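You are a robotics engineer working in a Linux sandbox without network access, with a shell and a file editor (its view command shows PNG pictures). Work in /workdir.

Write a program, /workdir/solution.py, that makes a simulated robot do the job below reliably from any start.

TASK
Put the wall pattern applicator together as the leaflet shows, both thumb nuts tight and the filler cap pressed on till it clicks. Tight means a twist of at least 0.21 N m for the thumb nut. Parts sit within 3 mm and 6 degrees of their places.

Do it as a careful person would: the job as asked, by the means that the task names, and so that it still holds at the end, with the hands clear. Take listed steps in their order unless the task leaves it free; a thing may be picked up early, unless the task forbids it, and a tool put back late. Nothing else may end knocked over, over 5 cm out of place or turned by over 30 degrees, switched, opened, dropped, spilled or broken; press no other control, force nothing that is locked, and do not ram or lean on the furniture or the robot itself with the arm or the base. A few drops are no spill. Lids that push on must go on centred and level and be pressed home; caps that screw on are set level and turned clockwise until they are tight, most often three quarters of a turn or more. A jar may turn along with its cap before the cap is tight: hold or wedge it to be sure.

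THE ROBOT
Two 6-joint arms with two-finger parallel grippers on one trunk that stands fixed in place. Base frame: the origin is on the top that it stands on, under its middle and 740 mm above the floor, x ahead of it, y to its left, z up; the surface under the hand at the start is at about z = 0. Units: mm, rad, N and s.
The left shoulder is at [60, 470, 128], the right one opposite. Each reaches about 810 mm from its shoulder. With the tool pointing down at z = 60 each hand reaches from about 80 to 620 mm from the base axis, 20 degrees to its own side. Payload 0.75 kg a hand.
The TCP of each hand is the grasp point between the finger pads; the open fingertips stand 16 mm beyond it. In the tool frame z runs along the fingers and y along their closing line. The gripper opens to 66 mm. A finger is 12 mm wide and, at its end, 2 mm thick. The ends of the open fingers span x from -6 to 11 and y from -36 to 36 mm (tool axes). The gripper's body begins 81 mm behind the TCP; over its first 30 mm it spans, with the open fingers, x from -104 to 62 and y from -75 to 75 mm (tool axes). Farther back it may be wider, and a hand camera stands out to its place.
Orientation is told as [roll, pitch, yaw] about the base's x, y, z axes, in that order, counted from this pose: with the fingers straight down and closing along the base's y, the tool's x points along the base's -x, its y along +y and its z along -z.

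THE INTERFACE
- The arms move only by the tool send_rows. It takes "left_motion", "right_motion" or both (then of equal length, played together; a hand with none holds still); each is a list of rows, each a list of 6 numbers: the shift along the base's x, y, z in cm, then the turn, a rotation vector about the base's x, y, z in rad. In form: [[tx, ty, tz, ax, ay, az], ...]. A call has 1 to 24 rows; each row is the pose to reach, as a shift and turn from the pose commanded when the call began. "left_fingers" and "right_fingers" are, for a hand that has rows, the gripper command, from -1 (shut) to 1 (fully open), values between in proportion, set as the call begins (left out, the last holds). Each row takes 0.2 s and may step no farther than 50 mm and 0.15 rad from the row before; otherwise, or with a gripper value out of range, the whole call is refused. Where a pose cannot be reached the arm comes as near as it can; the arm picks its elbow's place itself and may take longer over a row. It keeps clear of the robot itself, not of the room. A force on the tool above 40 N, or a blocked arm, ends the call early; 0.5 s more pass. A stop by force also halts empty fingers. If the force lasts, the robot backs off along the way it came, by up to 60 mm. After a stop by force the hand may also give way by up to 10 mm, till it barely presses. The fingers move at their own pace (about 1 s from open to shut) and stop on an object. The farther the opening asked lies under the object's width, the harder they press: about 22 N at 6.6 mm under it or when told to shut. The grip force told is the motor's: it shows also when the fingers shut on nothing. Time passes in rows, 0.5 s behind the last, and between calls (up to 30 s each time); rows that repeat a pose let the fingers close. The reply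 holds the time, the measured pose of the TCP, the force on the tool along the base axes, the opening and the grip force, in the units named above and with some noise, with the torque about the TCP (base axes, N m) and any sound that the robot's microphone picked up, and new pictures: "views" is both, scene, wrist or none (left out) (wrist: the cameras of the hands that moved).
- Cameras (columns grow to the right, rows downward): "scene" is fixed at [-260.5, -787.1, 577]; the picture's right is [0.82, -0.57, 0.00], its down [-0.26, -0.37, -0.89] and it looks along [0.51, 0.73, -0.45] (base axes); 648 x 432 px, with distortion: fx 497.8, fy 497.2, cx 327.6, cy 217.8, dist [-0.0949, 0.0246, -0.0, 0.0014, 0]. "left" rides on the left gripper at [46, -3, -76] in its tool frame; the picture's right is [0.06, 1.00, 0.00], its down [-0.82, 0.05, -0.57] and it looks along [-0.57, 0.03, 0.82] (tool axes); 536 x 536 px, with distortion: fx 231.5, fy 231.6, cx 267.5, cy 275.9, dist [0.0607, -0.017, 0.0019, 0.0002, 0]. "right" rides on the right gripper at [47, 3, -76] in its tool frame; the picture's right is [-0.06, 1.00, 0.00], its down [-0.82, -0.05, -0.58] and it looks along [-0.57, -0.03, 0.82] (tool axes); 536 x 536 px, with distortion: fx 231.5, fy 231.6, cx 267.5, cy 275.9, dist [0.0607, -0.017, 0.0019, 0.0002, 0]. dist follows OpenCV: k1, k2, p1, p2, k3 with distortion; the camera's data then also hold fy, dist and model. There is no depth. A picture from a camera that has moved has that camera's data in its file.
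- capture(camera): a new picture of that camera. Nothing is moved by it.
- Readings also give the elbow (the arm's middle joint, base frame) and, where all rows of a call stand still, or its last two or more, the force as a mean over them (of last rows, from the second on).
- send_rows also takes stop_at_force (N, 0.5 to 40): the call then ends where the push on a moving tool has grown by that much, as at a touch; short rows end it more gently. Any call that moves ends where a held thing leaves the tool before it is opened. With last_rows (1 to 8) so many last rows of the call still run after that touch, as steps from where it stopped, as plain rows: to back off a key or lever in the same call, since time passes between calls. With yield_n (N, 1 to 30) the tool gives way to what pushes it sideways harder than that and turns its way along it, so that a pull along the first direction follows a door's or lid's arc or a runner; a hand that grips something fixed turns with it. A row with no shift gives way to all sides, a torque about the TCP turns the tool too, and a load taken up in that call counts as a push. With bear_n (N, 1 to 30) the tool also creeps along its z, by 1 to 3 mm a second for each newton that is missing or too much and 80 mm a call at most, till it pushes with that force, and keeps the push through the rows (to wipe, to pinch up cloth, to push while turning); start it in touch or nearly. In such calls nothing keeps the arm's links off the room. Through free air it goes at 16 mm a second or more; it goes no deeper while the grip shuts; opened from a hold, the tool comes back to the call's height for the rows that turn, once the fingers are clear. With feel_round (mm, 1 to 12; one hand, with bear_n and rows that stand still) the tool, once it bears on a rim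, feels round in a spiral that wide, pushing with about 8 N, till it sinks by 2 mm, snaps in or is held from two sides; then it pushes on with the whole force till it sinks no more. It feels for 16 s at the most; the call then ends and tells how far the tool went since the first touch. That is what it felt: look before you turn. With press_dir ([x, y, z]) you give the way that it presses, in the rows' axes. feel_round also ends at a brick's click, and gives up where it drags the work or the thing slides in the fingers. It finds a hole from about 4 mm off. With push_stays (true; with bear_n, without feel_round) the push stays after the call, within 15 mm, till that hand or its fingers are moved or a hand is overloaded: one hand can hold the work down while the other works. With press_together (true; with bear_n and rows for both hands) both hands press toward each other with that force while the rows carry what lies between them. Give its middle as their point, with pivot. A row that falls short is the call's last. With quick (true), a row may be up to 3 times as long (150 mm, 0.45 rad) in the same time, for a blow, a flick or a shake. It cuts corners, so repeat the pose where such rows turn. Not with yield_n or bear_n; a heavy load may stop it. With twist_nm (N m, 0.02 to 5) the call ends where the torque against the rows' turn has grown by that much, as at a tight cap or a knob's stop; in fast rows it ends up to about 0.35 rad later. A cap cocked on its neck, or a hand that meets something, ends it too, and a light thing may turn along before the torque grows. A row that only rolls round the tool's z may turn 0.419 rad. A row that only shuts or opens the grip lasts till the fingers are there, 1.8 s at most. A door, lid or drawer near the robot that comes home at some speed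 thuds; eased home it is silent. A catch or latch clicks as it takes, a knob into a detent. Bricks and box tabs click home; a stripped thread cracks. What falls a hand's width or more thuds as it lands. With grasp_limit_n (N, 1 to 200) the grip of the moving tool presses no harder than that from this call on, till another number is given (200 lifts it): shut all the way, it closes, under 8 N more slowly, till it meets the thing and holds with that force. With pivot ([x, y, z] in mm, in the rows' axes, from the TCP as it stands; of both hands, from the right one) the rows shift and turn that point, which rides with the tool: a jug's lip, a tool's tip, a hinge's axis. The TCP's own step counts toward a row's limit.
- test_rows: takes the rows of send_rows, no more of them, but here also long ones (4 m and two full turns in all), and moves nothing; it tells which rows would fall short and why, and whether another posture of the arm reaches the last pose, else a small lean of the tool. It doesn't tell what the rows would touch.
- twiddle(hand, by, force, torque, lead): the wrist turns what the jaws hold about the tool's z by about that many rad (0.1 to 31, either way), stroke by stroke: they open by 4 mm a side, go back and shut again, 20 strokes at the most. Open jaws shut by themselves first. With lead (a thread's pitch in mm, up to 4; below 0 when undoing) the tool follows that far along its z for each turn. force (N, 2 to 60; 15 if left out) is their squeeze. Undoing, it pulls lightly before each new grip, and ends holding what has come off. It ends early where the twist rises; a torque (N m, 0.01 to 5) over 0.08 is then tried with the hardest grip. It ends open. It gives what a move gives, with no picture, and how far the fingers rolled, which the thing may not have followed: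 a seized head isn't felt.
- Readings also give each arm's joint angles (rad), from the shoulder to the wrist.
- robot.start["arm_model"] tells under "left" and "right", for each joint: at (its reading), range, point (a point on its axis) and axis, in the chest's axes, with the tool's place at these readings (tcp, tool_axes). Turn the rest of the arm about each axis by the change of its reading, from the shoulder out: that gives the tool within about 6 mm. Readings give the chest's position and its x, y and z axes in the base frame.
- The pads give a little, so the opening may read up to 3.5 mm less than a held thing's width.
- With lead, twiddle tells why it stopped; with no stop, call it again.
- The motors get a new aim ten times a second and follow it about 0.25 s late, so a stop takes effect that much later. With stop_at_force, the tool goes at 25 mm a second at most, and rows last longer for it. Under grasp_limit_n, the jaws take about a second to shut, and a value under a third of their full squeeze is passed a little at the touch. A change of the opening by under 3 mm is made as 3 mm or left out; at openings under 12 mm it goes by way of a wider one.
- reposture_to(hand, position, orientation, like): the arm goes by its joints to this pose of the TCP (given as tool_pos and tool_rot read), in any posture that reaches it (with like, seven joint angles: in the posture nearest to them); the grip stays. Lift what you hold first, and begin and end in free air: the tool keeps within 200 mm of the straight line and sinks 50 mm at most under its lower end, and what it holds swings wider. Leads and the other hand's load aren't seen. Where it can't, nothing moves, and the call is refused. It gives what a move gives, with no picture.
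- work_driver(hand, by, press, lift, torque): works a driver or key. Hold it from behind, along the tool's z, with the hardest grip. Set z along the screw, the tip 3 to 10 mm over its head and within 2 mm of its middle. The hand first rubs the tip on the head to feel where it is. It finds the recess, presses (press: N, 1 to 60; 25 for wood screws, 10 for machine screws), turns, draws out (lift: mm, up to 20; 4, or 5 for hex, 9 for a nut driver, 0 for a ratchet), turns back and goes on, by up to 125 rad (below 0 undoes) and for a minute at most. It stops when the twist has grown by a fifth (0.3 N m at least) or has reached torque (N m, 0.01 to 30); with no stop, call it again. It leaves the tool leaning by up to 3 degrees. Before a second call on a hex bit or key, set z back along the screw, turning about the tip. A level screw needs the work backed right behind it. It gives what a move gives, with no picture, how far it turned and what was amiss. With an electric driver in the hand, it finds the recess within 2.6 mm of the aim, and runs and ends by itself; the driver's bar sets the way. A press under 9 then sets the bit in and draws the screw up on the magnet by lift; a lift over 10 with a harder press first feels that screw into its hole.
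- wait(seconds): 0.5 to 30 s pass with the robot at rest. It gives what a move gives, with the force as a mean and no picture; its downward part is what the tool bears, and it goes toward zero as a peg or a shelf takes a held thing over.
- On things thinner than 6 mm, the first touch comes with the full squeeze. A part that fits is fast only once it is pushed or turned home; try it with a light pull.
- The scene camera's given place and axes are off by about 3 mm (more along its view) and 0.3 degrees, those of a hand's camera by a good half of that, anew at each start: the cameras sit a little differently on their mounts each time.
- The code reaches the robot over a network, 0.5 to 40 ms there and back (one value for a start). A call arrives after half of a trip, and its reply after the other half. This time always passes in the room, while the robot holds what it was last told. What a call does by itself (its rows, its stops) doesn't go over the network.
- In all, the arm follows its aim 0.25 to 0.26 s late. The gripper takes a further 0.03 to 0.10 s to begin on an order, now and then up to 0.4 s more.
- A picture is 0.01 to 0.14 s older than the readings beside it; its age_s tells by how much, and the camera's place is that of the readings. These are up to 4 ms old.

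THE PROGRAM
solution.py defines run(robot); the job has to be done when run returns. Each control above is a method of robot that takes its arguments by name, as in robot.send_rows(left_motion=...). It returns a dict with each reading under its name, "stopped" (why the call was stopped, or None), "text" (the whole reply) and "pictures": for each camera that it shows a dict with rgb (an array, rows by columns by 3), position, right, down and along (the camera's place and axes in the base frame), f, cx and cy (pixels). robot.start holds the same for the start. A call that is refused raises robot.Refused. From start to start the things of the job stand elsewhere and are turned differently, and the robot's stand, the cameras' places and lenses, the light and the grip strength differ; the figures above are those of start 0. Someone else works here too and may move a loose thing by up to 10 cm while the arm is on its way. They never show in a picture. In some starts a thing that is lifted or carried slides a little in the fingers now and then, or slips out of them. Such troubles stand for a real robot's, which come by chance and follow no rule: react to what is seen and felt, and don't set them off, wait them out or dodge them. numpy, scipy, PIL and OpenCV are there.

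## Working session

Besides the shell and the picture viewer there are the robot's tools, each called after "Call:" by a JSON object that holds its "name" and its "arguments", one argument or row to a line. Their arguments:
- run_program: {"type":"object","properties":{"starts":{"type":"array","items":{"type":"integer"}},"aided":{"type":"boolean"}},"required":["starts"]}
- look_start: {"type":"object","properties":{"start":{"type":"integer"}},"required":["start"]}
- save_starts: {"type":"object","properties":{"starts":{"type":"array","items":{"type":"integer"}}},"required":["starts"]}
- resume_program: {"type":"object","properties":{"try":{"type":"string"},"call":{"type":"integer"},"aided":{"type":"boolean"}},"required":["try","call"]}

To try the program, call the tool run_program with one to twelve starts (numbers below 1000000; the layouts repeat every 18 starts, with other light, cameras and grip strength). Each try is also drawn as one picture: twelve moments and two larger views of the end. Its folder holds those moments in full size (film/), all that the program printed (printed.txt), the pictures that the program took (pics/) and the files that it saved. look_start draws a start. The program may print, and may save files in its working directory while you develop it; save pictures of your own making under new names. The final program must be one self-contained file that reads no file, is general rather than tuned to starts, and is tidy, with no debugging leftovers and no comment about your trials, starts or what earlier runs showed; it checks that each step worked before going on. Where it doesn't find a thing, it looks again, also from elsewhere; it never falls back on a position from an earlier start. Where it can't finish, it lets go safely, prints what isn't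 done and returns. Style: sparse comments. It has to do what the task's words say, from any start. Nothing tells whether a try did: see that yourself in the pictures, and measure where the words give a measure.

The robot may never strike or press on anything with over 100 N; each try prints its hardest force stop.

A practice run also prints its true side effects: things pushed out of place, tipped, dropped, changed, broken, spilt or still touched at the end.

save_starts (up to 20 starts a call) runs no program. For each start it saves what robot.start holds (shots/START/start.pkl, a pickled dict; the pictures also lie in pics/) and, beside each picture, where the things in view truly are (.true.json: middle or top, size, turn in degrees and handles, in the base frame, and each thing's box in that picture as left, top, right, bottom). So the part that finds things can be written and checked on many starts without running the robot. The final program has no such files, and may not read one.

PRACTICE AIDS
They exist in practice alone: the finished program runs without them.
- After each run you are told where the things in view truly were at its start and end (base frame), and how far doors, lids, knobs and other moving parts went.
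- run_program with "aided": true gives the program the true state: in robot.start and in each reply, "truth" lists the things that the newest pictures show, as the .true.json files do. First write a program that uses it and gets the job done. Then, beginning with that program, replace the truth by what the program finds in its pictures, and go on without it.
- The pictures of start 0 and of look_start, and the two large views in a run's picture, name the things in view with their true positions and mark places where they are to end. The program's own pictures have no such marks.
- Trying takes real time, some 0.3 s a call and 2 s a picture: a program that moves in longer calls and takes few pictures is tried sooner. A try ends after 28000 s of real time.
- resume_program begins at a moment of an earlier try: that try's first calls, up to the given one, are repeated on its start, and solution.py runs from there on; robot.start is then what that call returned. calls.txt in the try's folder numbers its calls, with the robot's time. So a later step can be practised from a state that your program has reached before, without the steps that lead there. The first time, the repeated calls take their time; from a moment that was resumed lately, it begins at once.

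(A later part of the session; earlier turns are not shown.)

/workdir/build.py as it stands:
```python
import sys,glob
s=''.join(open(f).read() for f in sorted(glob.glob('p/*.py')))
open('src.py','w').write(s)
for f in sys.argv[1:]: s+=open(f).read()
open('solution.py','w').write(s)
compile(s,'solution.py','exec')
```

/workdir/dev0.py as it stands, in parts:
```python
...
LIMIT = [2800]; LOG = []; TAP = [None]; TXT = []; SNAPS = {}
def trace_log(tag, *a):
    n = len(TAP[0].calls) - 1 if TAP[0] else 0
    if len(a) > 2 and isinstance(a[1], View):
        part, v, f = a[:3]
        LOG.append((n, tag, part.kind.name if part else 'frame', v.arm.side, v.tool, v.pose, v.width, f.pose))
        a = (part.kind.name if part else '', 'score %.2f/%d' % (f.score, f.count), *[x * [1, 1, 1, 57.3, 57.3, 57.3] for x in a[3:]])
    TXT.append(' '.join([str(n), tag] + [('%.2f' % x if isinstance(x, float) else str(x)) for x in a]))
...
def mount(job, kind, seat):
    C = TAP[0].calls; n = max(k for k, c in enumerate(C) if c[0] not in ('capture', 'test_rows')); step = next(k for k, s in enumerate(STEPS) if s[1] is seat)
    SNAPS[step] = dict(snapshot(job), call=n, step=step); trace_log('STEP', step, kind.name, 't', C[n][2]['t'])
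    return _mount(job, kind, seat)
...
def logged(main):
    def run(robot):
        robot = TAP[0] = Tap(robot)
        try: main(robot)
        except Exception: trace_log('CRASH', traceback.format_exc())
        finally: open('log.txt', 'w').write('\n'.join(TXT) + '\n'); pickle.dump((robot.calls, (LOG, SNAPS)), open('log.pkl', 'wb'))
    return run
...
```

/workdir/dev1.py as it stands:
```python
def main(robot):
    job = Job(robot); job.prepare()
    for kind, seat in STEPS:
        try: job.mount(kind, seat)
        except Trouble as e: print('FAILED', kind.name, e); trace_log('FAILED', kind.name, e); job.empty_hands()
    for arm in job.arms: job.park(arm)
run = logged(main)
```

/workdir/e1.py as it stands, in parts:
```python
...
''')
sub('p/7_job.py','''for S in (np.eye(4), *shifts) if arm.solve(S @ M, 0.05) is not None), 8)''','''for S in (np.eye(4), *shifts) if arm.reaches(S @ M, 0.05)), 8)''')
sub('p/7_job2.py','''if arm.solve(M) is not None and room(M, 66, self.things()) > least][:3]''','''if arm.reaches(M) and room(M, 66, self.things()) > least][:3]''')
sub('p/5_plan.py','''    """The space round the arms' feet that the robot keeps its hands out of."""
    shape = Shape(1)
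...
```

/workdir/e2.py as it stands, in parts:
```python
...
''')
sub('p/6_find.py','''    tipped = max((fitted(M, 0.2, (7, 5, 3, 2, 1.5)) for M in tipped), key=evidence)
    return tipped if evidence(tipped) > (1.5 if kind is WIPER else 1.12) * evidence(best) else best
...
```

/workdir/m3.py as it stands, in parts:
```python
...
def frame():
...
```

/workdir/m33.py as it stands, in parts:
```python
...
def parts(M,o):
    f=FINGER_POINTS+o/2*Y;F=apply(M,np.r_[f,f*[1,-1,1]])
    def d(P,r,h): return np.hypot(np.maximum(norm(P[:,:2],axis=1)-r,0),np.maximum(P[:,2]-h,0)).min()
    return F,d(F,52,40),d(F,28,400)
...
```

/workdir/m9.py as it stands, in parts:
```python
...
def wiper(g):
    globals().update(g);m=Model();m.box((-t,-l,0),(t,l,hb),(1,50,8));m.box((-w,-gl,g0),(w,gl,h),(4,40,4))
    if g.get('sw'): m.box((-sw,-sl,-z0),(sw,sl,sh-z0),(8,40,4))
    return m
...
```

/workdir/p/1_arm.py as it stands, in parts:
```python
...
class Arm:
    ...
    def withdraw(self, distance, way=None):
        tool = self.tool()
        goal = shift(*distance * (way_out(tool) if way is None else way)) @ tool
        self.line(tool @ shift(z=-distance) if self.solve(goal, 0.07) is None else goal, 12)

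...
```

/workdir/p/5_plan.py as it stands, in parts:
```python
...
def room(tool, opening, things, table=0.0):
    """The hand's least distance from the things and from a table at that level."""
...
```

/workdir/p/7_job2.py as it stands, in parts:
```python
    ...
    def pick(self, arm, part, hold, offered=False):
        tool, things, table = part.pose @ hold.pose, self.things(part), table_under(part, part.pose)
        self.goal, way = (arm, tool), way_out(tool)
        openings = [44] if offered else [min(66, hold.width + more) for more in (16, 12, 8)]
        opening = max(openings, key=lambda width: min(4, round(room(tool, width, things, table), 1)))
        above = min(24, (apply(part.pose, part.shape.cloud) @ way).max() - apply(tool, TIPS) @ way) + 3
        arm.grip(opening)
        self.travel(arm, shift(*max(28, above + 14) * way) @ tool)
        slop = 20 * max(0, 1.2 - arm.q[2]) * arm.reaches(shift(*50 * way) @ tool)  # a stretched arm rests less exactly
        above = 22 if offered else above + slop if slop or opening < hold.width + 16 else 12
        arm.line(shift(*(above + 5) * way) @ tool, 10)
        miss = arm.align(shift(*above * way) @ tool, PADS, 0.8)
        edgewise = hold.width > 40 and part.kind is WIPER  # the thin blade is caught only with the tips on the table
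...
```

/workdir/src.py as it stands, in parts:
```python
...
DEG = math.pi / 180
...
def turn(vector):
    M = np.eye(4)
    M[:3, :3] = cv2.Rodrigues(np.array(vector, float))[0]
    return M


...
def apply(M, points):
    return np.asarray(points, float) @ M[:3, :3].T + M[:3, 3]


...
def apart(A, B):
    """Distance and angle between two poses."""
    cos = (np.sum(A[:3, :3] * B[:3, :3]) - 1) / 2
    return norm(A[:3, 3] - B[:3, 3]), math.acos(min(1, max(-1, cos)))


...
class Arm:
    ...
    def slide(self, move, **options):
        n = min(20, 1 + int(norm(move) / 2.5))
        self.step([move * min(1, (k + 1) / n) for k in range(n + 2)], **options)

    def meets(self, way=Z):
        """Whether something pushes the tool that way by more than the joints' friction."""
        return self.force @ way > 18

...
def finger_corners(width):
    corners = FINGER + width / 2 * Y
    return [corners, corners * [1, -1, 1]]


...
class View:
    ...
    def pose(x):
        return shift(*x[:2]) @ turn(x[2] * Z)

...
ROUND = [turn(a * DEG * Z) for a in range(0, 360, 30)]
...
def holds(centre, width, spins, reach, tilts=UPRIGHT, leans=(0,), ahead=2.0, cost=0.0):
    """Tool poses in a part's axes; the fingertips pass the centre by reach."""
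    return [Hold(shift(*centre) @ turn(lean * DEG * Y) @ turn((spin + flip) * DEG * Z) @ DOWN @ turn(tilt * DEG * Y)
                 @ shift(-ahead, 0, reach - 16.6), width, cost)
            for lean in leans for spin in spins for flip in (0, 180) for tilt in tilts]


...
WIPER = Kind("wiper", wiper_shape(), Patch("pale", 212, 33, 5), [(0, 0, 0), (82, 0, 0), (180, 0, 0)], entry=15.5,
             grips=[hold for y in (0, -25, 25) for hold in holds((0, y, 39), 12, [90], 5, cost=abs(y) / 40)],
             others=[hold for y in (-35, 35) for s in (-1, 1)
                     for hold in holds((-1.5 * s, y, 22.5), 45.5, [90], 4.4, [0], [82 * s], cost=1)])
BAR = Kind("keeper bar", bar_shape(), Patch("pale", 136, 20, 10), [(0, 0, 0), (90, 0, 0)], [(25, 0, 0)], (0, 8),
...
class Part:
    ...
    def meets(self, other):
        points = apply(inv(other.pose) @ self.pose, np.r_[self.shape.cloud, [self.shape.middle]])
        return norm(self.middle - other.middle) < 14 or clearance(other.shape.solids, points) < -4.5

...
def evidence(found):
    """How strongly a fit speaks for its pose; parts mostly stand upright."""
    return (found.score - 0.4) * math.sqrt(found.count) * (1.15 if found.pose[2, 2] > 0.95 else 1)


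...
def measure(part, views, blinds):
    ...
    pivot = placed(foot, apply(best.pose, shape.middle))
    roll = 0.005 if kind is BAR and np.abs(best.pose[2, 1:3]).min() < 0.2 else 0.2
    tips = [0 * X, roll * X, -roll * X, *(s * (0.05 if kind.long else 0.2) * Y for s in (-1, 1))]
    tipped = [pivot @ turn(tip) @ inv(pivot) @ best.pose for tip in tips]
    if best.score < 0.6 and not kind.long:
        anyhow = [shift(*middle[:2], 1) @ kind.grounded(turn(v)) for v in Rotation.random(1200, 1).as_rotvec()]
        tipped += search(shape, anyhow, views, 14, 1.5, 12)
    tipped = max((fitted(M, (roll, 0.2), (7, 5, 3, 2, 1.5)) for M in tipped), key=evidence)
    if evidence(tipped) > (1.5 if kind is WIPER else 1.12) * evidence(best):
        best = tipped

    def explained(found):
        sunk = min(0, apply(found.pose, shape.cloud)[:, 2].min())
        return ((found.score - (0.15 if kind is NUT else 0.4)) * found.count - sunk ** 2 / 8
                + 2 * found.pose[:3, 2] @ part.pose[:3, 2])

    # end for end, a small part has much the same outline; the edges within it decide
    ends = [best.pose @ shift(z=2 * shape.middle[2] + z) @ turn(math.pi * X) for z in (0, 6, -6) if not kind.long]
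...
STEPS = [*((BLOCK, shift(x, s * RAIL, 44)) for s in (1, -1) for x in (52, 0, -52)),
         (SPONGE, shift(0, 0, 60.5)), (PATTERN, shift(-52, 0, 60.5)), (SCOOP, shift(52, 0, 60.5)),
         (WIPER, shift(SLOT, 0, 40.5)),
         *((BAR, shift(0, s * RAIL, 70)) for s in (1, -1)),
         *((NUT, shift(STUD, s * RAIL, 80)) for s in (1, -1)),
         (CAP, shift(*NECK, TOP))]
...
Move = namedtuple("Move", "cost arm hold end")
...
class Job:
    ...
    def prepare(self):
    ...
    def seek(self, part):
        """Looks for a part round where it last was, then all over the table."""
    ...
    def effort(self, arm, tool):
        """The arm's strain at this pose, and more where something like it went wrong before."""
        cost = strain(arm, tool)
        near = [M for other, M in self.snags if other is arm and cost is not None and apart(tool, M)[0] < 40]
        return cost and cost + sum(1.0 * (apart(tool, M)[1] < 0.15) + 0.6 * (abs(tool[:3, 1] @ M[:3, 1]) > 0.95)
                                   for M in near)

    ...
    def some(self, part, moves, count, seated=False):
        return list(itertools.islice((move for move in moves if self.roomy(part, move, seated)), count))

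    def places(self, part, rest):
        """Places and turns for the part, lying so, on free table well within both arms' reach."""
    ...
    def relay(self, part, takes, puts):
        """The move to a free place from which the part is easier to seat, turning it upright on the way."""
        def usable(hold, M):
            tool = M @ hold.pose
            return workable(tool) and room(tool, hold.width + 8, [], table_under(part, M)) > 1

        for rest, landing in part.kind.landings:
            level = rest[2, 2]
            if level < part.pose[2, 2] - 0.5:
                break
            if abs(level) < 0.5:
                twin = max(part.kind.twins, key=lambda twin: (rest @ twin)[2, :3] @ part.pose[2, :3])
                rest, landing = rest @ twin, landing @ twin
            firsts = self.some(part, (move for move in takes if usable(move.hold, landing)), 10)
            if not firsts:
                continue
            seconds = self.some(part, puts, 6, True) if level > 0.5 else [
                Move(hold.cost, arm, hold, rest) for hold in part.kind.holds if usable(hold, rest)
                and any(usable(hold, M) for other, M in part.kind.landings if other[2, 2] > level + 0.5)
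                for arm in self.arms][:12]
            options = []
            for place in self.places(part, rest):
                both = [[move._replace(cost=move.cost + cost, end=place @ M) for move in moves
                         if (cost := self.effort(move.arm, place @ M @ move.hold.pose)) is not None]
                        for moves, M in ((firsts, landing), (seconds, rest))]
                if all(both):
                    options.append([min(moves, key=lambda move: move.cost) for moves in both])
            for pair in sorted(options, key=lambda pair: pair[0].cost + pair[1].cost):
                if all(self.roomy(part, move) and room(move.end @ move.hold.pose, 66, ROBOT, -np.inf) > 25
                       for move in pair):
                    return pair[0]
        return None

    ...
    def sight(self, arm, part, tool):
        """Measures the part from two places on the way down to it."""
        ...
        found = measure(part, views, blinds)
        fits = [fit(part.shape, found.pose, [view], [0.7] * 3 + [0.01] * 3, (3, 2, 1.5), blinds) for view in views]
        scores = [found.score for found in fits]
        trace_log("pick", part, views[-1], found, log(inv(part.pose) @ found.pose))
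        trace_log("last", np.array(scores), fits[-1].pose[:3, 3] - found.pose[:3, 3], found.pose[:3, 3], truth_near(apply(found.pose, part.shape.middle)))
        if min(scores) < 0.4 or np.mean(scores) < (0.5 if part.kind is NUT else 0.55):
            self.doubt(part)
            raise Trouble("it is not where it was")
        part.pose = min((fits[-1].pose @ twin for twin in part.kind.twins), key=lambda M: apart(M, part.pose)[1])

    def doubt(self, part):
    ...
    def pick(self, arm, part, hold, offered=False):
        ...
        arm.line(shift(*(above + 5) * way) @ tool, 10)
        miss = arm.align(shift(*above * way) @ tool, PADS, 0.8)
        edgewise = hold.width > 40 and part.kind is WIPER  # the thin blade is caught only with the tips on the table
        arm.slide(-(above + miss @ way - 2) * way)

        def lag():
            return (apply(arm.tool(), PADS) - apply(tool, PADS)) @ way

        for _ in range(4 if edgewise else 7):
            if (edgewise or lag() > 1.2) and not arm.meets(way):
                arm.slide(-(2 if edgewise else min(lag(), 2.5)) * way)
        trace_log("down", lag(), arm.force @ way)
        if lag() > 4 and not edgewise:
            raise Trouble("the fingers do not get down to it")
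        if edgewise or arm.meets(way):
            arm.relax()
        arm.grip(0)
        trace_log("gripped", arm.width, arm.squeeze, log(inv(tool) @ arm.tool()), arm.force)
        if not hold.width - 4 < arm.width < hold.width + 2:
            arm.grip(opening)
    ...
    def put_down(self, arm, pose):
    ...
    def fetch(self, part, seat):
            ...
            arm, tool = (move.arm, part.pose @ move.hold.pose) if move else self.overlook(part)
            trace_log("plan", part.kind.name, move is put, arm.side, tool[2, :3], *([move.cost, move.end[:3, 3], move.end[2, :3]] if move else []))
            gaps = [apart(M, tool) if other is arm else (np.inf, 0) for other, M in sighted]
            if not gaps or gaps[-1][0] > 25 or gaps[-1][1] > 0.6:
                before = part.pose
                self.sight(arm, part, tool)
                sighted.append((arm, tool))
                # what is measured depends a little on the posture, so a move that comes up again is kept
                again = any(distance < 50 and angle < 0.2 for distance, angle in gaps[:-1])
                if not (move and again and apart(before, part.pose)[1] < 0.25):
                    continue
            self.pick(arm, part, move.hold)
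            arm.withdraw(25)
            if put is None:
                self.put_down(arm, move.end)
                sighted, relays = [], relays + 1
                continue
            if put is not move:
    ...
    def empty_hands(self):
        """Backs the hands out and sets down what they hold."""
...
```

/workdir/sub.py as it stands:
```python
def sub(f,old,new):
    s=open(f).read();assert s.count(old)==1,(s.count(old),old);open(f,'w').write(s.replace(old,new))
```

```bash
cd /workdir && awk '$1>=1140 && $1<=1345' runs/034_start273/log.txt | cut -c1-200
```

```text
1141 tight 0.30 ['fingers rolled: 0.209', 'strokes: 2', 'stopped: the twist at the wrist rose to the torque asked for'] [0.51 0.93 7.4 ] thumb nut [239.0, 187.0, 88.0] yaw -87.0 tilt 0
1144 frame  score 0.93/140 [-0.48  0.07 -0.24  0.03 -0.04 -0.04]
1144 seen thumb nut score 0.89/66 [ 0.12  0.35  0.5  -0.49  0.08 -0.  ]
1144 truth thumb nut [239.0, 187.0, 88.0] yaw -87.0 tilt 0
1144 STEP 13 thumb nut t 2271.20
1144 plan thumb nut True right [-0.  0. -1.] 0.00 [235.77 -25.44  80.  ] [0. 0. 1.]
1149 pick thumb nut score 0.87/132 [ 0.44 -1.87  1.69 -1.32 -2.37  9.98]
1149 last [0.93 0.74] [ 0.07 -0.03  0.11] [ 339.65 -208.02    1.7 ] thumb nut [341.0, -209.0, 8.0] yaw 22.0 tilt 0
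1149 plan thumb nut True right [-0.03 -0.03 -1.  ] 0.01 [235.77 -25.44  80.  ] [0. 0. 1.]
1155 down -0.06 0.98
1156 gripped 26.60 31.40 [ 0.06 -0.58  0.16 -0.   -0.    0.  ] [-1.1  1.1  3.5]
1158 TROUBLE thumb nut it slipped out of the fingers
1167 found thumb nut 0.95 [ 299.45 -179.63    8.02] [ 0.  0. -1.] thumb nut [302.0, -181.0, 8.0] yaw 62.0 tilt 180
1167 plan thumb nut False right [ 0.59  0.   -0.81] 5.07 [ 306.93 -144.     14.1 ] [0.5  0.87 0.  ]
1172 pick thumb nut score 0.69/191 [  1.36  -0.03  -3.4    0.45  -0.06 -27.31]
1172 last [0.71 0.74] [0.09 0.03 0.05] [ 300.69 -179.13   19.41] thumb nut [302.0, -181.0, 8.0] yaw 62.0 tilt 180
1172 plan thumb nut False right [ 0.64 -0.   -0.77] 3.85 [ 293.49 -143.76   18.72] [ 0.   -0.94 -0.34]
1177 pick thumb nut score 0.73/193 [-1.13  0.16  1.58 -5.53 -0.19 -2.85]
1177 last [0.67 0.69] [-0.1  -0.07  0.08] [ 299.73 -179.58   17.88] thumb nut [302.0, -181.0, 8.0] yaw 62.0 tilt 180
1177 plan thumb nut False right [ 0.67 -0.01 -0.74] 4.62 [ 292.  -140.    14.1] [0. 1. 0.]
1182 pick thumb nut score 0.67/195 [  0.96   0.56  -0.2    9.81   3.09 -13.99]
1182 last [0.64 0.67] [ 0.15 -0.15  0.16] [ 300.72 -179.83   18.21] thumb nut [302.0, -181.0, 8.0] yaw 62.0 tilt 180
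1182 plan thumb nut False right [ 0.43 -0.05 -0.9 ] 3.80 [ 293.49 -143.76   18.72] [ 0.47 -0.81 -0.34]
1187 pick thumb nut score 0.70/195 [-0.39 -0.27 -0.49 -3.31 -5.94  6.8 ]
1187 last [0.71 0.64] [-0.15 -0.02 -0.03] [ 300.41 -180.02   18.85] thumb nut [302.0, -181.0, 8.0] yaw 62.0 tilt 180
1187 plan thumb nut False right [ 0.69  0.01 -0.73] 4.72 [ 292.  -140.    14.1] [-0.87 -0.5   0.  ]
1191 pick thumb nut score 0.63/194 [  0.05   0.     0.13  -3.92   0.8  -21.77]
1191 last [0.7  0.69] [ 0.06 -0.12  0.03] [ 300.29 -180.01   18.68] thumb nut [302.0, -181.0, 8.0] yaw 62.0 tilt 180
1191 plan thumb nut False right [-0.69  0.01 -0.72] 4.84 [ 108.  -160.    14.1] [-0.5   0.87  0.  ]
1196 pick thumb nut score 0.56/198 [  0.75  -0.5    0.53   2.54   1.95 -19.96]
1196 last [0.56 0.58] [ 0.02 -0.09  0.12] [ 300.89 -179.45   18.14] thumb nut [302.0, -181.0, 8.0] yaw 62.0 tilt 180
1196 plan thumb nut False right [ 0.68 -0.   -0.73] 4.80 [ 292.  -140.    14.1] [-0.5  -0.87  0.  ]
1201 pick thumb nut score 0.70/191 [ -1.51   0.09   0.26  -4.87   3.41 -16.72]
1201 last [0.66 0.73] [-0.04 -0.08 -0.08] [ 299.43 -179.87   18.  ] thumb nut [302.0, -181.0, 8.0] yaw 62.0 tilt 180
1201 plan thumb nut False right [ 0.61 -0.03 -0.79] 4.53 [ 292.  -140.    14.1] [0.87 0.5  0.  ]
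1206 pick thumb nut score 0.66/191 [ 0.81 -0.79  0.39  3.5  -5.34 -0.8 ]
1206 last [0.72 0.69] [ 0.19 -0.03  0.44] [ 300.28 -179.24   17.56] thumb nut [302.0, -181.0, 8.0] yaw 62.0 tilt 180
1206 plan thumb nut False right [ 0.68 -0.   -0.74] 4.80 [ 292.  -140.    14.1] [-0.87 -0.5   0.  ]
1211 pick thumb nut score 0.65/190 [ -1.     1.09  -0.16  -0.93   6.8  -13.43]
1211 last [0.65 0.74] [ 0.07 -0.11 -0.08] [ 299.41 -180.3    18.16] thumb nut [302.0, -181.0, 8.0] yaw 62.0 tilt 180
1211 plan thumb nut False right [ 0.65 -0.02 -0.76] 4.48 [ 292.  -140.    14.1] [1. 0. 0.]
1216 pick thumb nut score 0.70/193 [  1.42  -0.78  -0.15   4.27 -12.37 -14.63]
1216 last [0.65 0.7 ] [ 0.08 -0.01  0.02] [ 300.71 -179.39   18.36] thumb nut [302.0, -181.0, 8.0] yaw 62.0 tilt 180
1216 plan thumb nut False right [ 0.65  0.01 -0.76] 4.62 [ 292.  -140.    14.1] [-0.87 -0.5   0.  ]
1221 pick thumb nut score 0.70/192 [-1.31  0.06  0.05 -6.81  9.49 -4.12]
1221 last [0.67 0.77] [ 0.01 -0.15 -0.16] [ 299.63 -180.     18.46] thumb nut [302.0, -181.0, 8.0] yaw 62.0 tilt 180
1227 down 8.63 21.65
1227 TROUBLE thumb nut the fingers do not get down to it
1230 plan thumb nut False right [ 0.57  0.02 -0.82] 4.75 [ 292.  -140.    14.1] [0.5  0.87 0.  ]
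1236 pick thumb nut score 0.70/192 [  0.97  -0.14   0.15   6.08  -0.37 -24.89]
1236 last [0.67 0.77] [0.15 0.01 0.38] [ 300.43 -179.55   18.2 ] thumb nut [302.0, -181.0, 8.0] yaw 62.0 tilt 180
1236 plan thumb nut False right [ 0.55  0.02 -0.83] 3.80 [ 140.   -167.52   18.72] [ 0.47 -0.81 -0.34]
1240 pick thumb nut score 0.73/192 [-1.   -0.14  0.14 -2.03 -1.9   0.04]
1240 last [0.75 0.71] [0.04 0.02 0.02] [ 299.61 -179.82   18.43] thumb nut [302.0, -181.0, 8.0] yaw 62.0 tilt 180
1240 plan thumb nut False right [-0.73 -0.   -0.69] 4.96 [  93.07 -164.     14.1 ] [-0.87 -0.5   0.  ]
1245 pick thumb nut score 0.54/198 [-0.25  0.23  0.83 -0.03  0.01 -0.28]
1245 last [0.5  0.53] [-0.13 -0.06  0.16] [ 299.51 -180.12   17.62] thumb nut [302.0, -181.0, 8.0] yaw 62.0 tilt 180
1245 plan thumb nut False right [ 0.68 -0.   -0.73] 5.13 [ 292.  -140.    14.1] [-1. -0.  0.]
1250 pick thumb nut score 0.59/193 [  0.58   0.24  -0.33  -4.63   0.81 -84.5 ]
1250 last [0.65 0.66] [-0.   -0.19  0.04] [ 300.   -180.15   18.11] thumb nut [302.0, -181.0, 8.0] yaw 62.0 tilt 180
1250 plan thumb nut False right [ 0.59  0.01 -0.81] 4.82 [ 306.93 -144.     14.1 ] [0.87 0.5  0.  ]
1256 pick thumb nut score 0.58/194 [  0.56  -1.    -0.09   3.44   0.86 -29.73]
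1256 last [0.64 0.66] [0.27 0.01 0.32] [ 300.19 -179.21   18.23] thumb nut [302.0, -181.0, 8.0] yaw 62.0 tilt 180
1268 down 0.00 0.95
1269 gripped 27.00 31.50 [-1.15  0.62  0.23  0.    0.01  0.  ] [0.1 0.3 1. ]
1273 slide? thumb nut score 0.46/83 [-0.72  0.03  0.72 -0.    4.3  -0.06]
1273 load thumb nut score 0.42/83 [-0.1  -0.05 -0.05 -0.01  0.16 -0.03]
1278 put 1.78 [-2.3 -2.7  3.6]
1281 plan thumb nut False right [ 0.57 -0.26 -0.78] 3.59 [ 340. -140.    0.] [0. 0. 1.]
1286 pick thumb nut score 0.76/166 [  0.84  -2.86  -2.11   2.37  -6.51 -59.11]
1286 last [0.82 0.77] [-0.07 -0.01 -0.08] [ 309.28 -147.83   13.4 ] thumb nut [303.0, -144.0, 14.0] yaw -122.0 tilt 90
1286 plan thumb nut False right [ 0.58 -0.49 -0.65] 5.32 [ 340. -140.    0.] [0. 0. 1.]
1293 down 7.41 19.11
1293 TROUBLE thumb nut the fingers do not get down to it
1296 plan thumb nut False right [-0.77  0.25 -0.59] 6.07 [ 220. -200.    0.] [0. 0. 1.]
1301 pick thumb nut score 0.65/135 [  1.3    1.62   1.74  -2.34   3.81 -71.98]
1301 last [0.72 0.69] [ 0.2  -0.15  0.  ] [ 308.06 -146.13   15.08] thumb nut [303.0, -142.0, 14.0] yaw -122.0 tilt 90
1301 plan thumb nut False right [-0.77  0.19 -0.61] 3.90 [ 220. -200.    0.] [0. 0. 1.]
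1308 down 0.48 3.95
1309 gripped 26.80 31.90 [-0.31 -0.8   0.46 -0.01  0.01  0.01] [-1.6 -0.3  2.9]
1313 load thumb nut score 0.91/47 [ 0.45 -0.03 -0.13 -0.    0.08  0.  ]
1318 put 1.58 [2.  1.1 7.3]
1321 plan thumb nut True right [-0.  0. -1.] 0.02 [235.77 -25.44  80.  ] [0. 0. 1.]
1325 pick thumb nut score 0.80/133 [-0.41 -0.11  1.01 -0.02 -0.   10.  ]
1325 last [0.84 0.89] [0.17 0.1  0.11] [ 219.36 -200.37    1.01] thumb nut [221.0, -201.0, 8.0] yaw -5.0 tilt 0
1325 plan thumb nut True right [ 0. -0. -1.] 0.06 [235.77 -25.44  80.  ] [0. 0. 1.]
1332 down -0.99 0.40
1333 gripped 26.20 32.00 [-0.1  -0.34  1.29 -0.   -0.    0.01] [ 0.  -0.6  3.7]
1336 slide? thumb nut score 0.78/45 [ 0.17 -0.05  0.25  0.   -0.74 -0.  ]
1336 load thumb nut score 0.73/45 [ 0.18 -0.04  0.12  0.01 -0.12 -0.  ]
1336 frame  score 0.92/208 [ 0.43 -0.62 -0.51  0.06 -0.04  0.22]
1341 aligned [ 0.31 -0.28  0.65] [ 0.03  0.17 -0.04]
1342 entered [ 0.38 -0.17  5.86  0.03  0.22 -0.11] [-0.6  0.5  7.4]
1345 stroke 2.08 [ 0.44 -0.24  7.94] 26.20 False None
```

```bash
cd /workdir && python3 - <<'E'
from src import *
R=WIPER.rests[1]
for h in WIPER.holds:
    if h.width>40:
        T=R@h.pose
        if T[2,2]<-.9:
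            for w in 61.5,45.5: print(T[:3,3].round(1),[apply(T,c[:2])[:,1:].round(1).tolist() for c in finger_corners(w)])
print(apply(R,[(0,0,0),(0,0,45)]))
E
```

```text
[33.  -0.2 15.3] [[[-31.0, -1.3], [-31.0, -1.3]], [[30.5, -1.3], [30.5, -1.3]]]
[33.  -0.2 15.3] [[[-23.0, -1.3], [-23.0, -1.3]], [[22.5, -1.3], [22.5, -1.3]]]
[37.  -0.2 15.3] [[[30.5, -1.3], [30.5, -1.3]], [[-31.0, -1.3], [-31.0, -1.3]]]
[37.  -0.2 15.3] [[[22.5, -1.3], [22.5, -1.3]], [[-23.0, -1.3], [-23.0, -1.3]]]
[-37.   -0.2  15.3] [[[-31.0, -1.3], [-31.0, -1.3]], [[30.5, -1.3], [30.5, -1.3]]]
[-37.   -0.2  15.3] [[[-23.0, -1.3], [-23.0, -1.3]], [[22.5, -1.3], [22.5, -1.3]]]
[-33.   -0.2  15.3] [[[30.5, -1.3], [30.5, -1.3]], [[-31.0, -1.3], [-31.0, -1.3]]]
[-33.   -0.2  15.3] [[[22.5, -1.3], [22.5, -1.3]], [[-23.0, -1.3], [-23.0, -1.3]]]
[[  0.          22.28103155   1.4854021 ]
 [  0.         -22.28103155   7.74819165]]
```

```bash
cd /workdir && cp -r p p_v3 && python3 - <<'E'
from sub import sub
f='p/7_job.py'
sub(f,'''        for rest, landing in part.kind.landings:
            level = rest[2, 2]
            if level < part.pose[2, 2] - 0.5:
                break
            if abs(level) < 0.5:
                twin = max(part.kind.twins, key=lambda twin: (rest @ twin)[2, :3] @ part.pose[2, :3])
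                rest, landing = rest @ twin, landing @ twin
            firsts = self.some(part, (move for move in takes if usable(move.hold, landing)), 10)
            if not firsts:
                continue
            seconds = self.some(part, puts, 6, True) if level > 0.5 else [
                Move(hold.cost, arm, hold, rest) for hold in part.kind.holds if usable(hold, rest)
                and any(usable(hold, M) for other, M in part.kind.landings if other[2, 2] > level + 0.5)
                for arm in self.arms][:12]
            options = []
            for place in self.places(part, rest):
                both = [[move._replace(cost=move.cost + cost, end=place @ M) for move in moves
                         if (cost := self.effort(move.arm, place @ M @ move.hold.pose)) is not None]
                        for moves, M in ((firsts, landing), (seconds, rest))]
''','''        def landed(move):
            return min((landing @ twin for twin in part.kind.twins), key=lambda M: round((M @ move.hold.pose)[2, 2], 3))

        for rest, landing in part.kind.landings:
            level = rest[2, 2]
            if level < part.pose[2, 2] - 0.5:
                break
            firsts = self.some(part, (move for move in takes if usable(move.hold, landed(move))), 10)
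            if not firsts:
                continue
            firsts = [move._replace(end=landed(move)) for move in firsts]
            seconds = [move._replace(end=rest) for move in self.some(part, puts, 6, True)] if level > 0.5 else [
                Move(hold.cost, arm, hold, rest) for hold in part.kind.holds if usable(hold, rest)
                and any(usable(hold, M) for other, M in part.kind.landings if other[2, 2] > level + 0.5)
                for arm in self.arms][:12]
            options = []
            for place in self.places(part, rest):
                both = [[move._replace(cost=move.cost + cost, end=place @ move.end) for move in moves
                         if (cost := self.effort(move.arm, place @ move.end @ move.hold.pose)) is not None]
                        for moves in (firsts, seconds)]
''')
f='p/7_job2.py'
sub(f,'''        part.pose = min((fits[-1].pose @ twin for twin in part.kind.twins), key=lambda M: apart(M, part.pose)[1])
''','''        twins = [turn(a * DEG * Z) for a in range(360)] if part.kind.twins is ROUND else part.kind.twins
        part.pose = min((fits[-1].pose @ twin for twin in twins), key=lambda M: apart(M, part.pose)[1])
''')
sub(f,'''                again = any(distance < 50 and angle < 0.2 for distance, angle in gaps[:-1])
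''','''                again = len(gaps) > 2 or any(distance < 50 and angle < 0.2 for distance, angle in gaps[:-1])
''')
sub(f,'''        for _ in range(4 if edgewise else 7):
            if (edgewise or lag() > 1.2) and not arm.meets(way):
                arm.slide(-(2 if edgewise else min(lag(), 2.5)) * way)
''','''        for _ in range(7):
            if lag() > (-4 if edgewise else 1.2) and not arm.meets(way):
                arm.slide(-(2.5 if edgewise else min(lag(), 2.5)) * way)
''')
f='p/6_find.py'
sub(f,'''    if evidence(tipped) > (1.5 if kind is WIPER else 1.12) * evidence(best):
''','''    if evidence(tipped) > (1.5 if kind is WIPER else 1.12) * evidence(best) + 0.5 * (not kind.long):
''')
f='p/5_plan.py'
sub(f,'''             others=[hold for y in (-35, 35) for s in (-1, 1)
                     for hold in holds((-1.5 * s, y, 22.5), 45.5, [90], 4.4, [0], [82 * s], cost=1)])''','''             others=[hold for y in (-35, 0, 35) for s in (-1, 1) for tilt, reach in ((0, 4), (20, 2.5), (35, 1.5))
                     for hold in holds((-1.5 * s, y, 22.5), 45.5, [90], reach, {tilt, -tilt}, [86 * s], 3.5, 1 + tilt / 20)])''')
E
python3 build.py dev0.py dev1.py; python3 - <<'E'
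from src import *
R=WIPER.rests[1]
for h in WIPER.holds:
    if h.width>40:
        T=R@h.pose
        if T[2,2]<-.6 and abs(T[0,3])<15:
            print(T[:3,3].round(1),T[:3,2].round(2),[[apply(T,c[:2])[:,2].round(1).tolist() for c in finger_corners(w)] for w in (61.5,45.5)])
E
```

```text
[-3.5  0.7 15.7] [-0.   -0.07 -1.  ] [[[1.3, 1.3], [-3.0, -3.0]], [[0.7, 0.7], [-2.4, -2.4]]]
[ 3.5  0.7 15.7] [ 0.   -0.07 -1.  ] [[[-3.0, -3.0], [1.3, 1.3]], [[-2.4, -2.4], [0.7, 0.7]]]
[-8.1  0.6 15.2] [ 0.34 -0.07 -0.94] [[[1.3, 4.6], [-3.0, 0.3]], [[0.7, 4.0], [-2.5, 0.9]]]
[ 1.5  0.8 17.5] [-0.34 -0.07 -0.94] [[[4.6, 1.3], [0.3, -3.0]], [[4.0, 0.7], [0.9, -2.5]]]
[ 8.1  0.6 15.2] [-0.34 -0.07 -0.94] [[[-3.0, 0.3], [1.3, 4.6]], [[-2.5, 0.9], [0.7, 4.0]]]
[-1.5  0.8 17.5] [ 0.34 -0.07 -0.94] [[[0.3, -3.0], [4.6, 1.3]], [[0.9, -2.5], [4.0, 0.7]]]
[-11.5   0.5  13.5] [ 0.57 -0.06 -0.82] [[[1.2, 6.9], [-3.0, 2.6]], [[0.7, 6.3], [-2.5, 3.1]]]
[ 5.8  0.8 17.5] [-0.57 -0.06 -0.82] [[[6.9, 1.2], [2.6, -3.0]], [[6.3, 0.7], [3.1, -2.5]]]
[11.5  0.5 13.5] [-0.57 -0.06 -0.82] [[[-3.0, 2.6], [1.2, 6.9]], [[-2.5, 3.1], [0.7, 6.3]]]
[-5.8  0.8 17.5] [ 0.57 -0.06 -0.82] [[[2.6, -3.0], [6.9, 1.2]], [[3.1, -2.5], [6.3, 0.7]]]
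```

```bash
cd /workdir && python3 - <<'E'
from sub import sub
sub('p/5_plan.py','((0, 4), (20, 2.5), (35, 1.5))','((0, 2.7), (20, 1.1), (35, 0))')
sub('p/7_job2.py','key=lambda width: min(4, round(room(tool, width, things, table), 1)))','key=lambda width: min(4, room(tool, width, things, table)) + width / 20)')
E
python3 build.py dev0.py dev1.py; (printf "101\n103\n106\n109\n111\n114\n115\n116\n117\n" | OMP_NUM_THREADS=1 xargs -P2 -n1 python3 mock.py) 2>&1 | tail -20 | cut -c1-200; cat nh.py
```

```text
101 sim 963s cpu 23s 0:rrLL 1:rrLL 2:rrLL 3:rrLL 4:RR 5:RR 6:LL 7:LL 8:LL 9:RR 10:rrLL 11:RR 12:LL 13:RR 14:LL {}
103 sim 910s cpu 23s 0:LL 1:LL 2:rrLL 3:RR 4:RR 5:RR 6:LL 7:LL 8:LL 9:rr 10:rrLL 11:RR 12:rrLL 13:rrRR 14:RR {}
109 sim 917s cpu 23s 0:LL 1:rrLL 2:rrLL 3:RR 4:RR 5:RR 6:LL 7:LL 8:LL 9:rr 10:rrLL 11:RR 12:rrLL 13:RR 14:RR {11: (np.float64(-1.7), 'right', array([ 195., -403.,   44.]), 'pick', 'pick')}
106 sim 1042s cpu 27s 0:LL 1:LL 2:LL 3:rrLL 4:rrLL 5:rrLL 6:LL 7:LL 8:LL 9:rr 10:rrLL 11:RR 12:LL 13:rrLL 14:llLL {}
111 sim 976s cpu 27s 0:rrLL 1:rrLL 2:rrLL 3:RR 4:RR 5:rrRR 6:LL 7:LL 8:LL 9:rr 10:LL 11:RR 12:rrLL 13:RR 14:RR {5: (np.float64(-2.7), 'right', array([ 136., -362.,   46.]), 'pick', 'pick')}
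114 sim 956s cpu 25s 0:rrLL 1:rrLL 2:rrLL 3:RR 4:RR 5:RR 6:LL 7:LL 8:LL 9:rr 10:LL 11:RR 12:rrLL 13:RR 14:RR {}
115 sim 841s cpu 22s 0:LL 1:LL 2:LL 3:RR 4:LL 5:rrRR 6:LL 7:LL 8:LL 9:rr 10:LL 11:RR 12:rrLL 13:RR 14:LL {}
116 sim 927s cpu 26s 0:rrLL 1:rrLL 2:rrLL 3:RR 4:RR 5:RR 6:LL 7:LL 8:LL 9:rr 10:LL 11:RR 12:rrLL 13:RR 14:RR {}
117 sim 766s cpu 19s 0:LL 1:llLL 2:RR 3:RR 4:RR 5:RR 6:LL 7:LL 8:LL 9:rr 10:RR 11:RR 12:RR 13:RR 14:RR {}
"""how often a fallen part has no plan: python3 nh.py seed count"""
from mock import *
import collections
def sample(job,part,rng,touch):
    k=part.kind;T=ROBOT[:1]+job.work(part)
    def gap(M): return min((clearance(s.solids,apply(inv(N)@M,k.shape.cloud+0)) for s,N in T))
    for _ in range(500):
        rest=k.rests[rng.choice(len(k.rests),p={BLOCK:[.25,.4,.3,.05],NUT:[.5,.2,.1,.2],CAP:[.5,.25,.25],BAR:[.85,.15]}[k])]
        xy=part.middle[:2]+rng.normal(0,55,2);inside=(abs(apply(inv(job.frame),(*xy,0))[:2])<96).all()
        M=shift(*xy,11.2 if inside else .2)@turn(rng.uniform(0,6.28)*Z)@rest
        if not(-10<xy[0]<720) or gap(M)<0: continue
        if touch:
            a=rng.uniform(0,6.28);d=shift(2*math.cos(a),2*math.sin(a))
            for _ in range(40):
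                if gap(d@M)<0: return M
                M=d@M
            continue
        return M
if __name__=='__main__':
  rng=np.random.default_rng(int(sys.argv[1]));out=[]
  for i in range(int(sys.argv[2])):
    n=100+rng.integers(18);r,job=setup(n,False);kind=[BLOCK,BLOCK,BLOCK,NUT,NUT,CAP,BAR][rng.integers(7)]
    steps=[j for j,s in enumerate(STEPS) if s[0] is kind];step=steps[rng.integers(len(steps))]
    for j in range(step): job.parts[j].pose,job.parts[j].seated=job.frame@STEPS[j][1],True
    part=job.parts[step];touch=rng.random()<.4;M=sample(job,part,rng,touch)
    if M is None: continue
    part.pose=M;puts=job.moves(kind.grips,[job.frame@STEPS[step][1]@t for t in kind.twins])
    for job.daring in 0,2,4:
        m,p=job.plan(part,puts,0)
        if m: break
    names=['body','frame','jig']+[p.kind.name for p in job.known(part)];G=[clearance(s.solids,apply(inv(N)@M,kind.shape.cloud)) for s,N in ROBOT[:1]+job.work(part)]
    out.append((int(n),step,M,touch,bool(m)))
    print('T' if touch else 'U','ok%d'%job.daring if m else 'NO',n,kind.name,part.middle.round(),M[2,:3].round(1),names[np.argmin(G)],round(min(G)),len(job.takes(part)),flush=True)
  pickle.dump(out,open(f'v/nh_{sys.argv[1]}.pkl','wb'))
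```

```bash
cd /workdir && (seq 100 117 | OMP_NUM_THREADS=1 timeout 570 xargs -P2 -n1 python3 mock2.py) 2>&1 | tail -20 | cut -c1-200
```

```text
100 ock1:llLL ock2:rrLL ock3:llrrLL bar1:rrrLL nut1:rrLL nut2:rrLL nut3:rrllLL cap1:RR cap2:rrRR
101 ock1:rrLL ock2:llLL ock3:rrrrLL bar1:rrrLL nut1:rrLL nut2:rrrrLL nut3:rrllLL cap1:RR cap2:rrLL
102 ock1:rrrLL ock2:llllLL ock3:llllllLL bar1:rrrLL nut1:rrLL nut2:llLL nut3:rrrrLL cap1:RR cap2:rrRR
103 ock1:llLL ock2:llLL ock3:llllLL bar1:rrrLL nut1:rrLL nut2:rrLL nut3:rrrrLL cap1:RR cap2:rrRR
105 ock1:llLL ock2:llLL ock3:rrllLL bar1:rrrLL nut1:llLL nut2:llLL nut3:rrllLL cap1:RR cap2:rrRR
104 ock1:rrllLL ock2:rrLL ock3:rrrrLL bar1:rrrLL nut1:rrLL nut2:rrrrLL nut3:rrllLL cap1:RR cap2:rrRR
106 ock1:llLL ock2:llllLL ock3:llrrLL bar1:rrrLL nut1:rrLL nut2:rrLL nut3:rrrrLL cap1:SEEK cap2:llrrLL
107 ock1:rrrrLL ock2:rrrrLL ock3:rrllLL bar1:rrlLL nut1:rrLL nut2:rrLL nut3:rrllLL cap1:RR cap2:rrllRR
108 ock1:rrrLL ock2:rrLL ock3:rrrllLL bar1:rrrLL nut1:llLL nut2:llLL nut3:llrrLL cap1:rrRR cap2:rrRR
109 ock1:rrLL ock2:rrLL ock3:llllrrrLL bar1:rrrLL nut1:rrLL nut2:rrLL nut3:rrrrLL cap1:RR cap2:rrlLL
110 ock1:llLL ock2:llllLL ock3:rrrrrrlLL bar1:rrrLL nut1:rrLL nut2:rrLL nut3:rrllLL cap1:RR cap2:rrRR
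111 ock1:rrLL ock2:rrLL ock3:rrrrLL bar1:rrrLL nut1:rrLL nut2:rrLL nut3:rrrrLL cap1:rrLL cap2:rrRR
112 ock1:rrLL ock2:rrLL ock3:llrrLLL bar1:rrrLL nut1:rrLL nut2:rrLL nut3:rrllLL cap1:RR cap2:rrRR
113 ock1:rrLLL ock2:rrLL ock3:rrllLL bar1:rrrLL nut1:rrLL nut2:rrrrLL nut3:rrrrLL cap1:rrRR cap2:rrRR
114 ock1:rrLL ock2:rrrrLL ock3:rrrrLLL bar1:lllLL nut1:rrLL nut2:rrrLL nut3:rrrrLL cap1:rrRR cap2:rrRR
115 ock1:llLL ock2:llLL ock3:rrrrrLL bar1:rrrLL nut1:rrLL nut2:rrLL nut3:rrrrLL cap1:LL cap2:rrLL
116 ock1:rrLL ock2:rrLL ock3:rrrrLLL bar1:rrrLL nut1:rrLL nut2:rrLL nut3:rrllLL cap1:RR cap2:rrRR
117 ock1:lllLL ock2:llLLL ock3:rrrrrR bar1:rrrLL nut1:rrLL nut2:rrrrLL nut3:rrllLL cap1:RR cap2:rrllRR
```

```bash
cd /workdir && cat dev2.py && python3 -c "import src" && echo ok
```

```text
# test harness: lets go of some parts in the air, so that the recovery gets practised
LIMIT[0] = 3000
DROPS = {}
_insert = Job.insert
def insert(job, arm, seat):
    step = max(SNAPS)
    if not DROPS:
        rng = DROPS['rng'] = np.random.default_rng(int(abs(job.frame[0, 3]) * 1000))
        DROPS['steps'] = set(rng.choice([0, 2, 4, 10, 11, 12, 13, 14], 4, replace=False).tolist()) if rng.random() < SHARE else set()
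        trace_log('DROPS', DROPS['steps'])
    if step in DROPS['steps']:
        DROPS['steps'].remove(step); rng = DROPS['rng']; part = arm.load
        P = job.places(part, part.kind.rests[0])
        for _ in range(300):
            a = rng.uniform(0, 6.3); M = shift(z=rng.uniform(30, 70)) @ P[rng.integers(len(P))] @ turn(rng.uniform(0.7, 1.2) * (X * rng.choice([-1, 1]) if part.kind is BAR else np.array([math.cos(a), math.sin(a), 0])))
            T = M @ inv(arm.held); s = strain(arm, T)
            if s is not None and s < 4 and room(T, 66, job.things(part)) > 8:
                job.travel(arm, T); trace_log('DROP', part.kind.name, M[:3, 3]); arm.grip(60)
                arm.load, part.known = None, False; raise Trouble('dropped for the test')
    return _insert(job, arm, seat)
Job.insert = insert
SHARE = 0.5
ok
```

```bash
cd /workdir && cat > dev4.py <<'E'

# test harness: takes up the flat wiper with several holds, then seats it from a tilted hold
def main(robot):
    job = Job(robot); job.prepare(); wiper = job.parts[9]; trace_log('STEP', 9, 'wiper')
    for tilt in 0, 20, 35, 0:
        try:
            if not wiper.known: job.seek(wiper)
            takes = job.some(wiper, [m for m in job.takes(wiper) if m.hold.width > 40 and abs(m.hold.cost - 1 - tilt / 20) < .01], 1)
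            trace_log('TEST', tilt, [(m.arm.side, m.cost, m.hold.pose[1, 3]) for m in takes])
            for m in takes:
                job.sight(m.arm, wiper, wiper.pose @ m.hold.pose)
                job.pick(m.arm, wiper, m.hold); m.arm.withdraw(45)
                job.put_down(m.arm, m.arm.origin)
        except Trouble as e: trace_log('TROUBLE', e); job.empty_hands()
    if int(abs(job.frame[0, 3]) * 1000) % 3: WIPER.holds = [h for h in WIPER.holds if h.width < 40 or h.cost > 1.5]
    try: job.mount(*STEPS[9])
    except Trouble as e: print('FAILED', e); trace_log('FAILED', e); job.empty_hands()
LIMIT[0] = 900
run = logged(main)
E
python3 build.py dev0.py dev4.py
```

```text
(no output)
```

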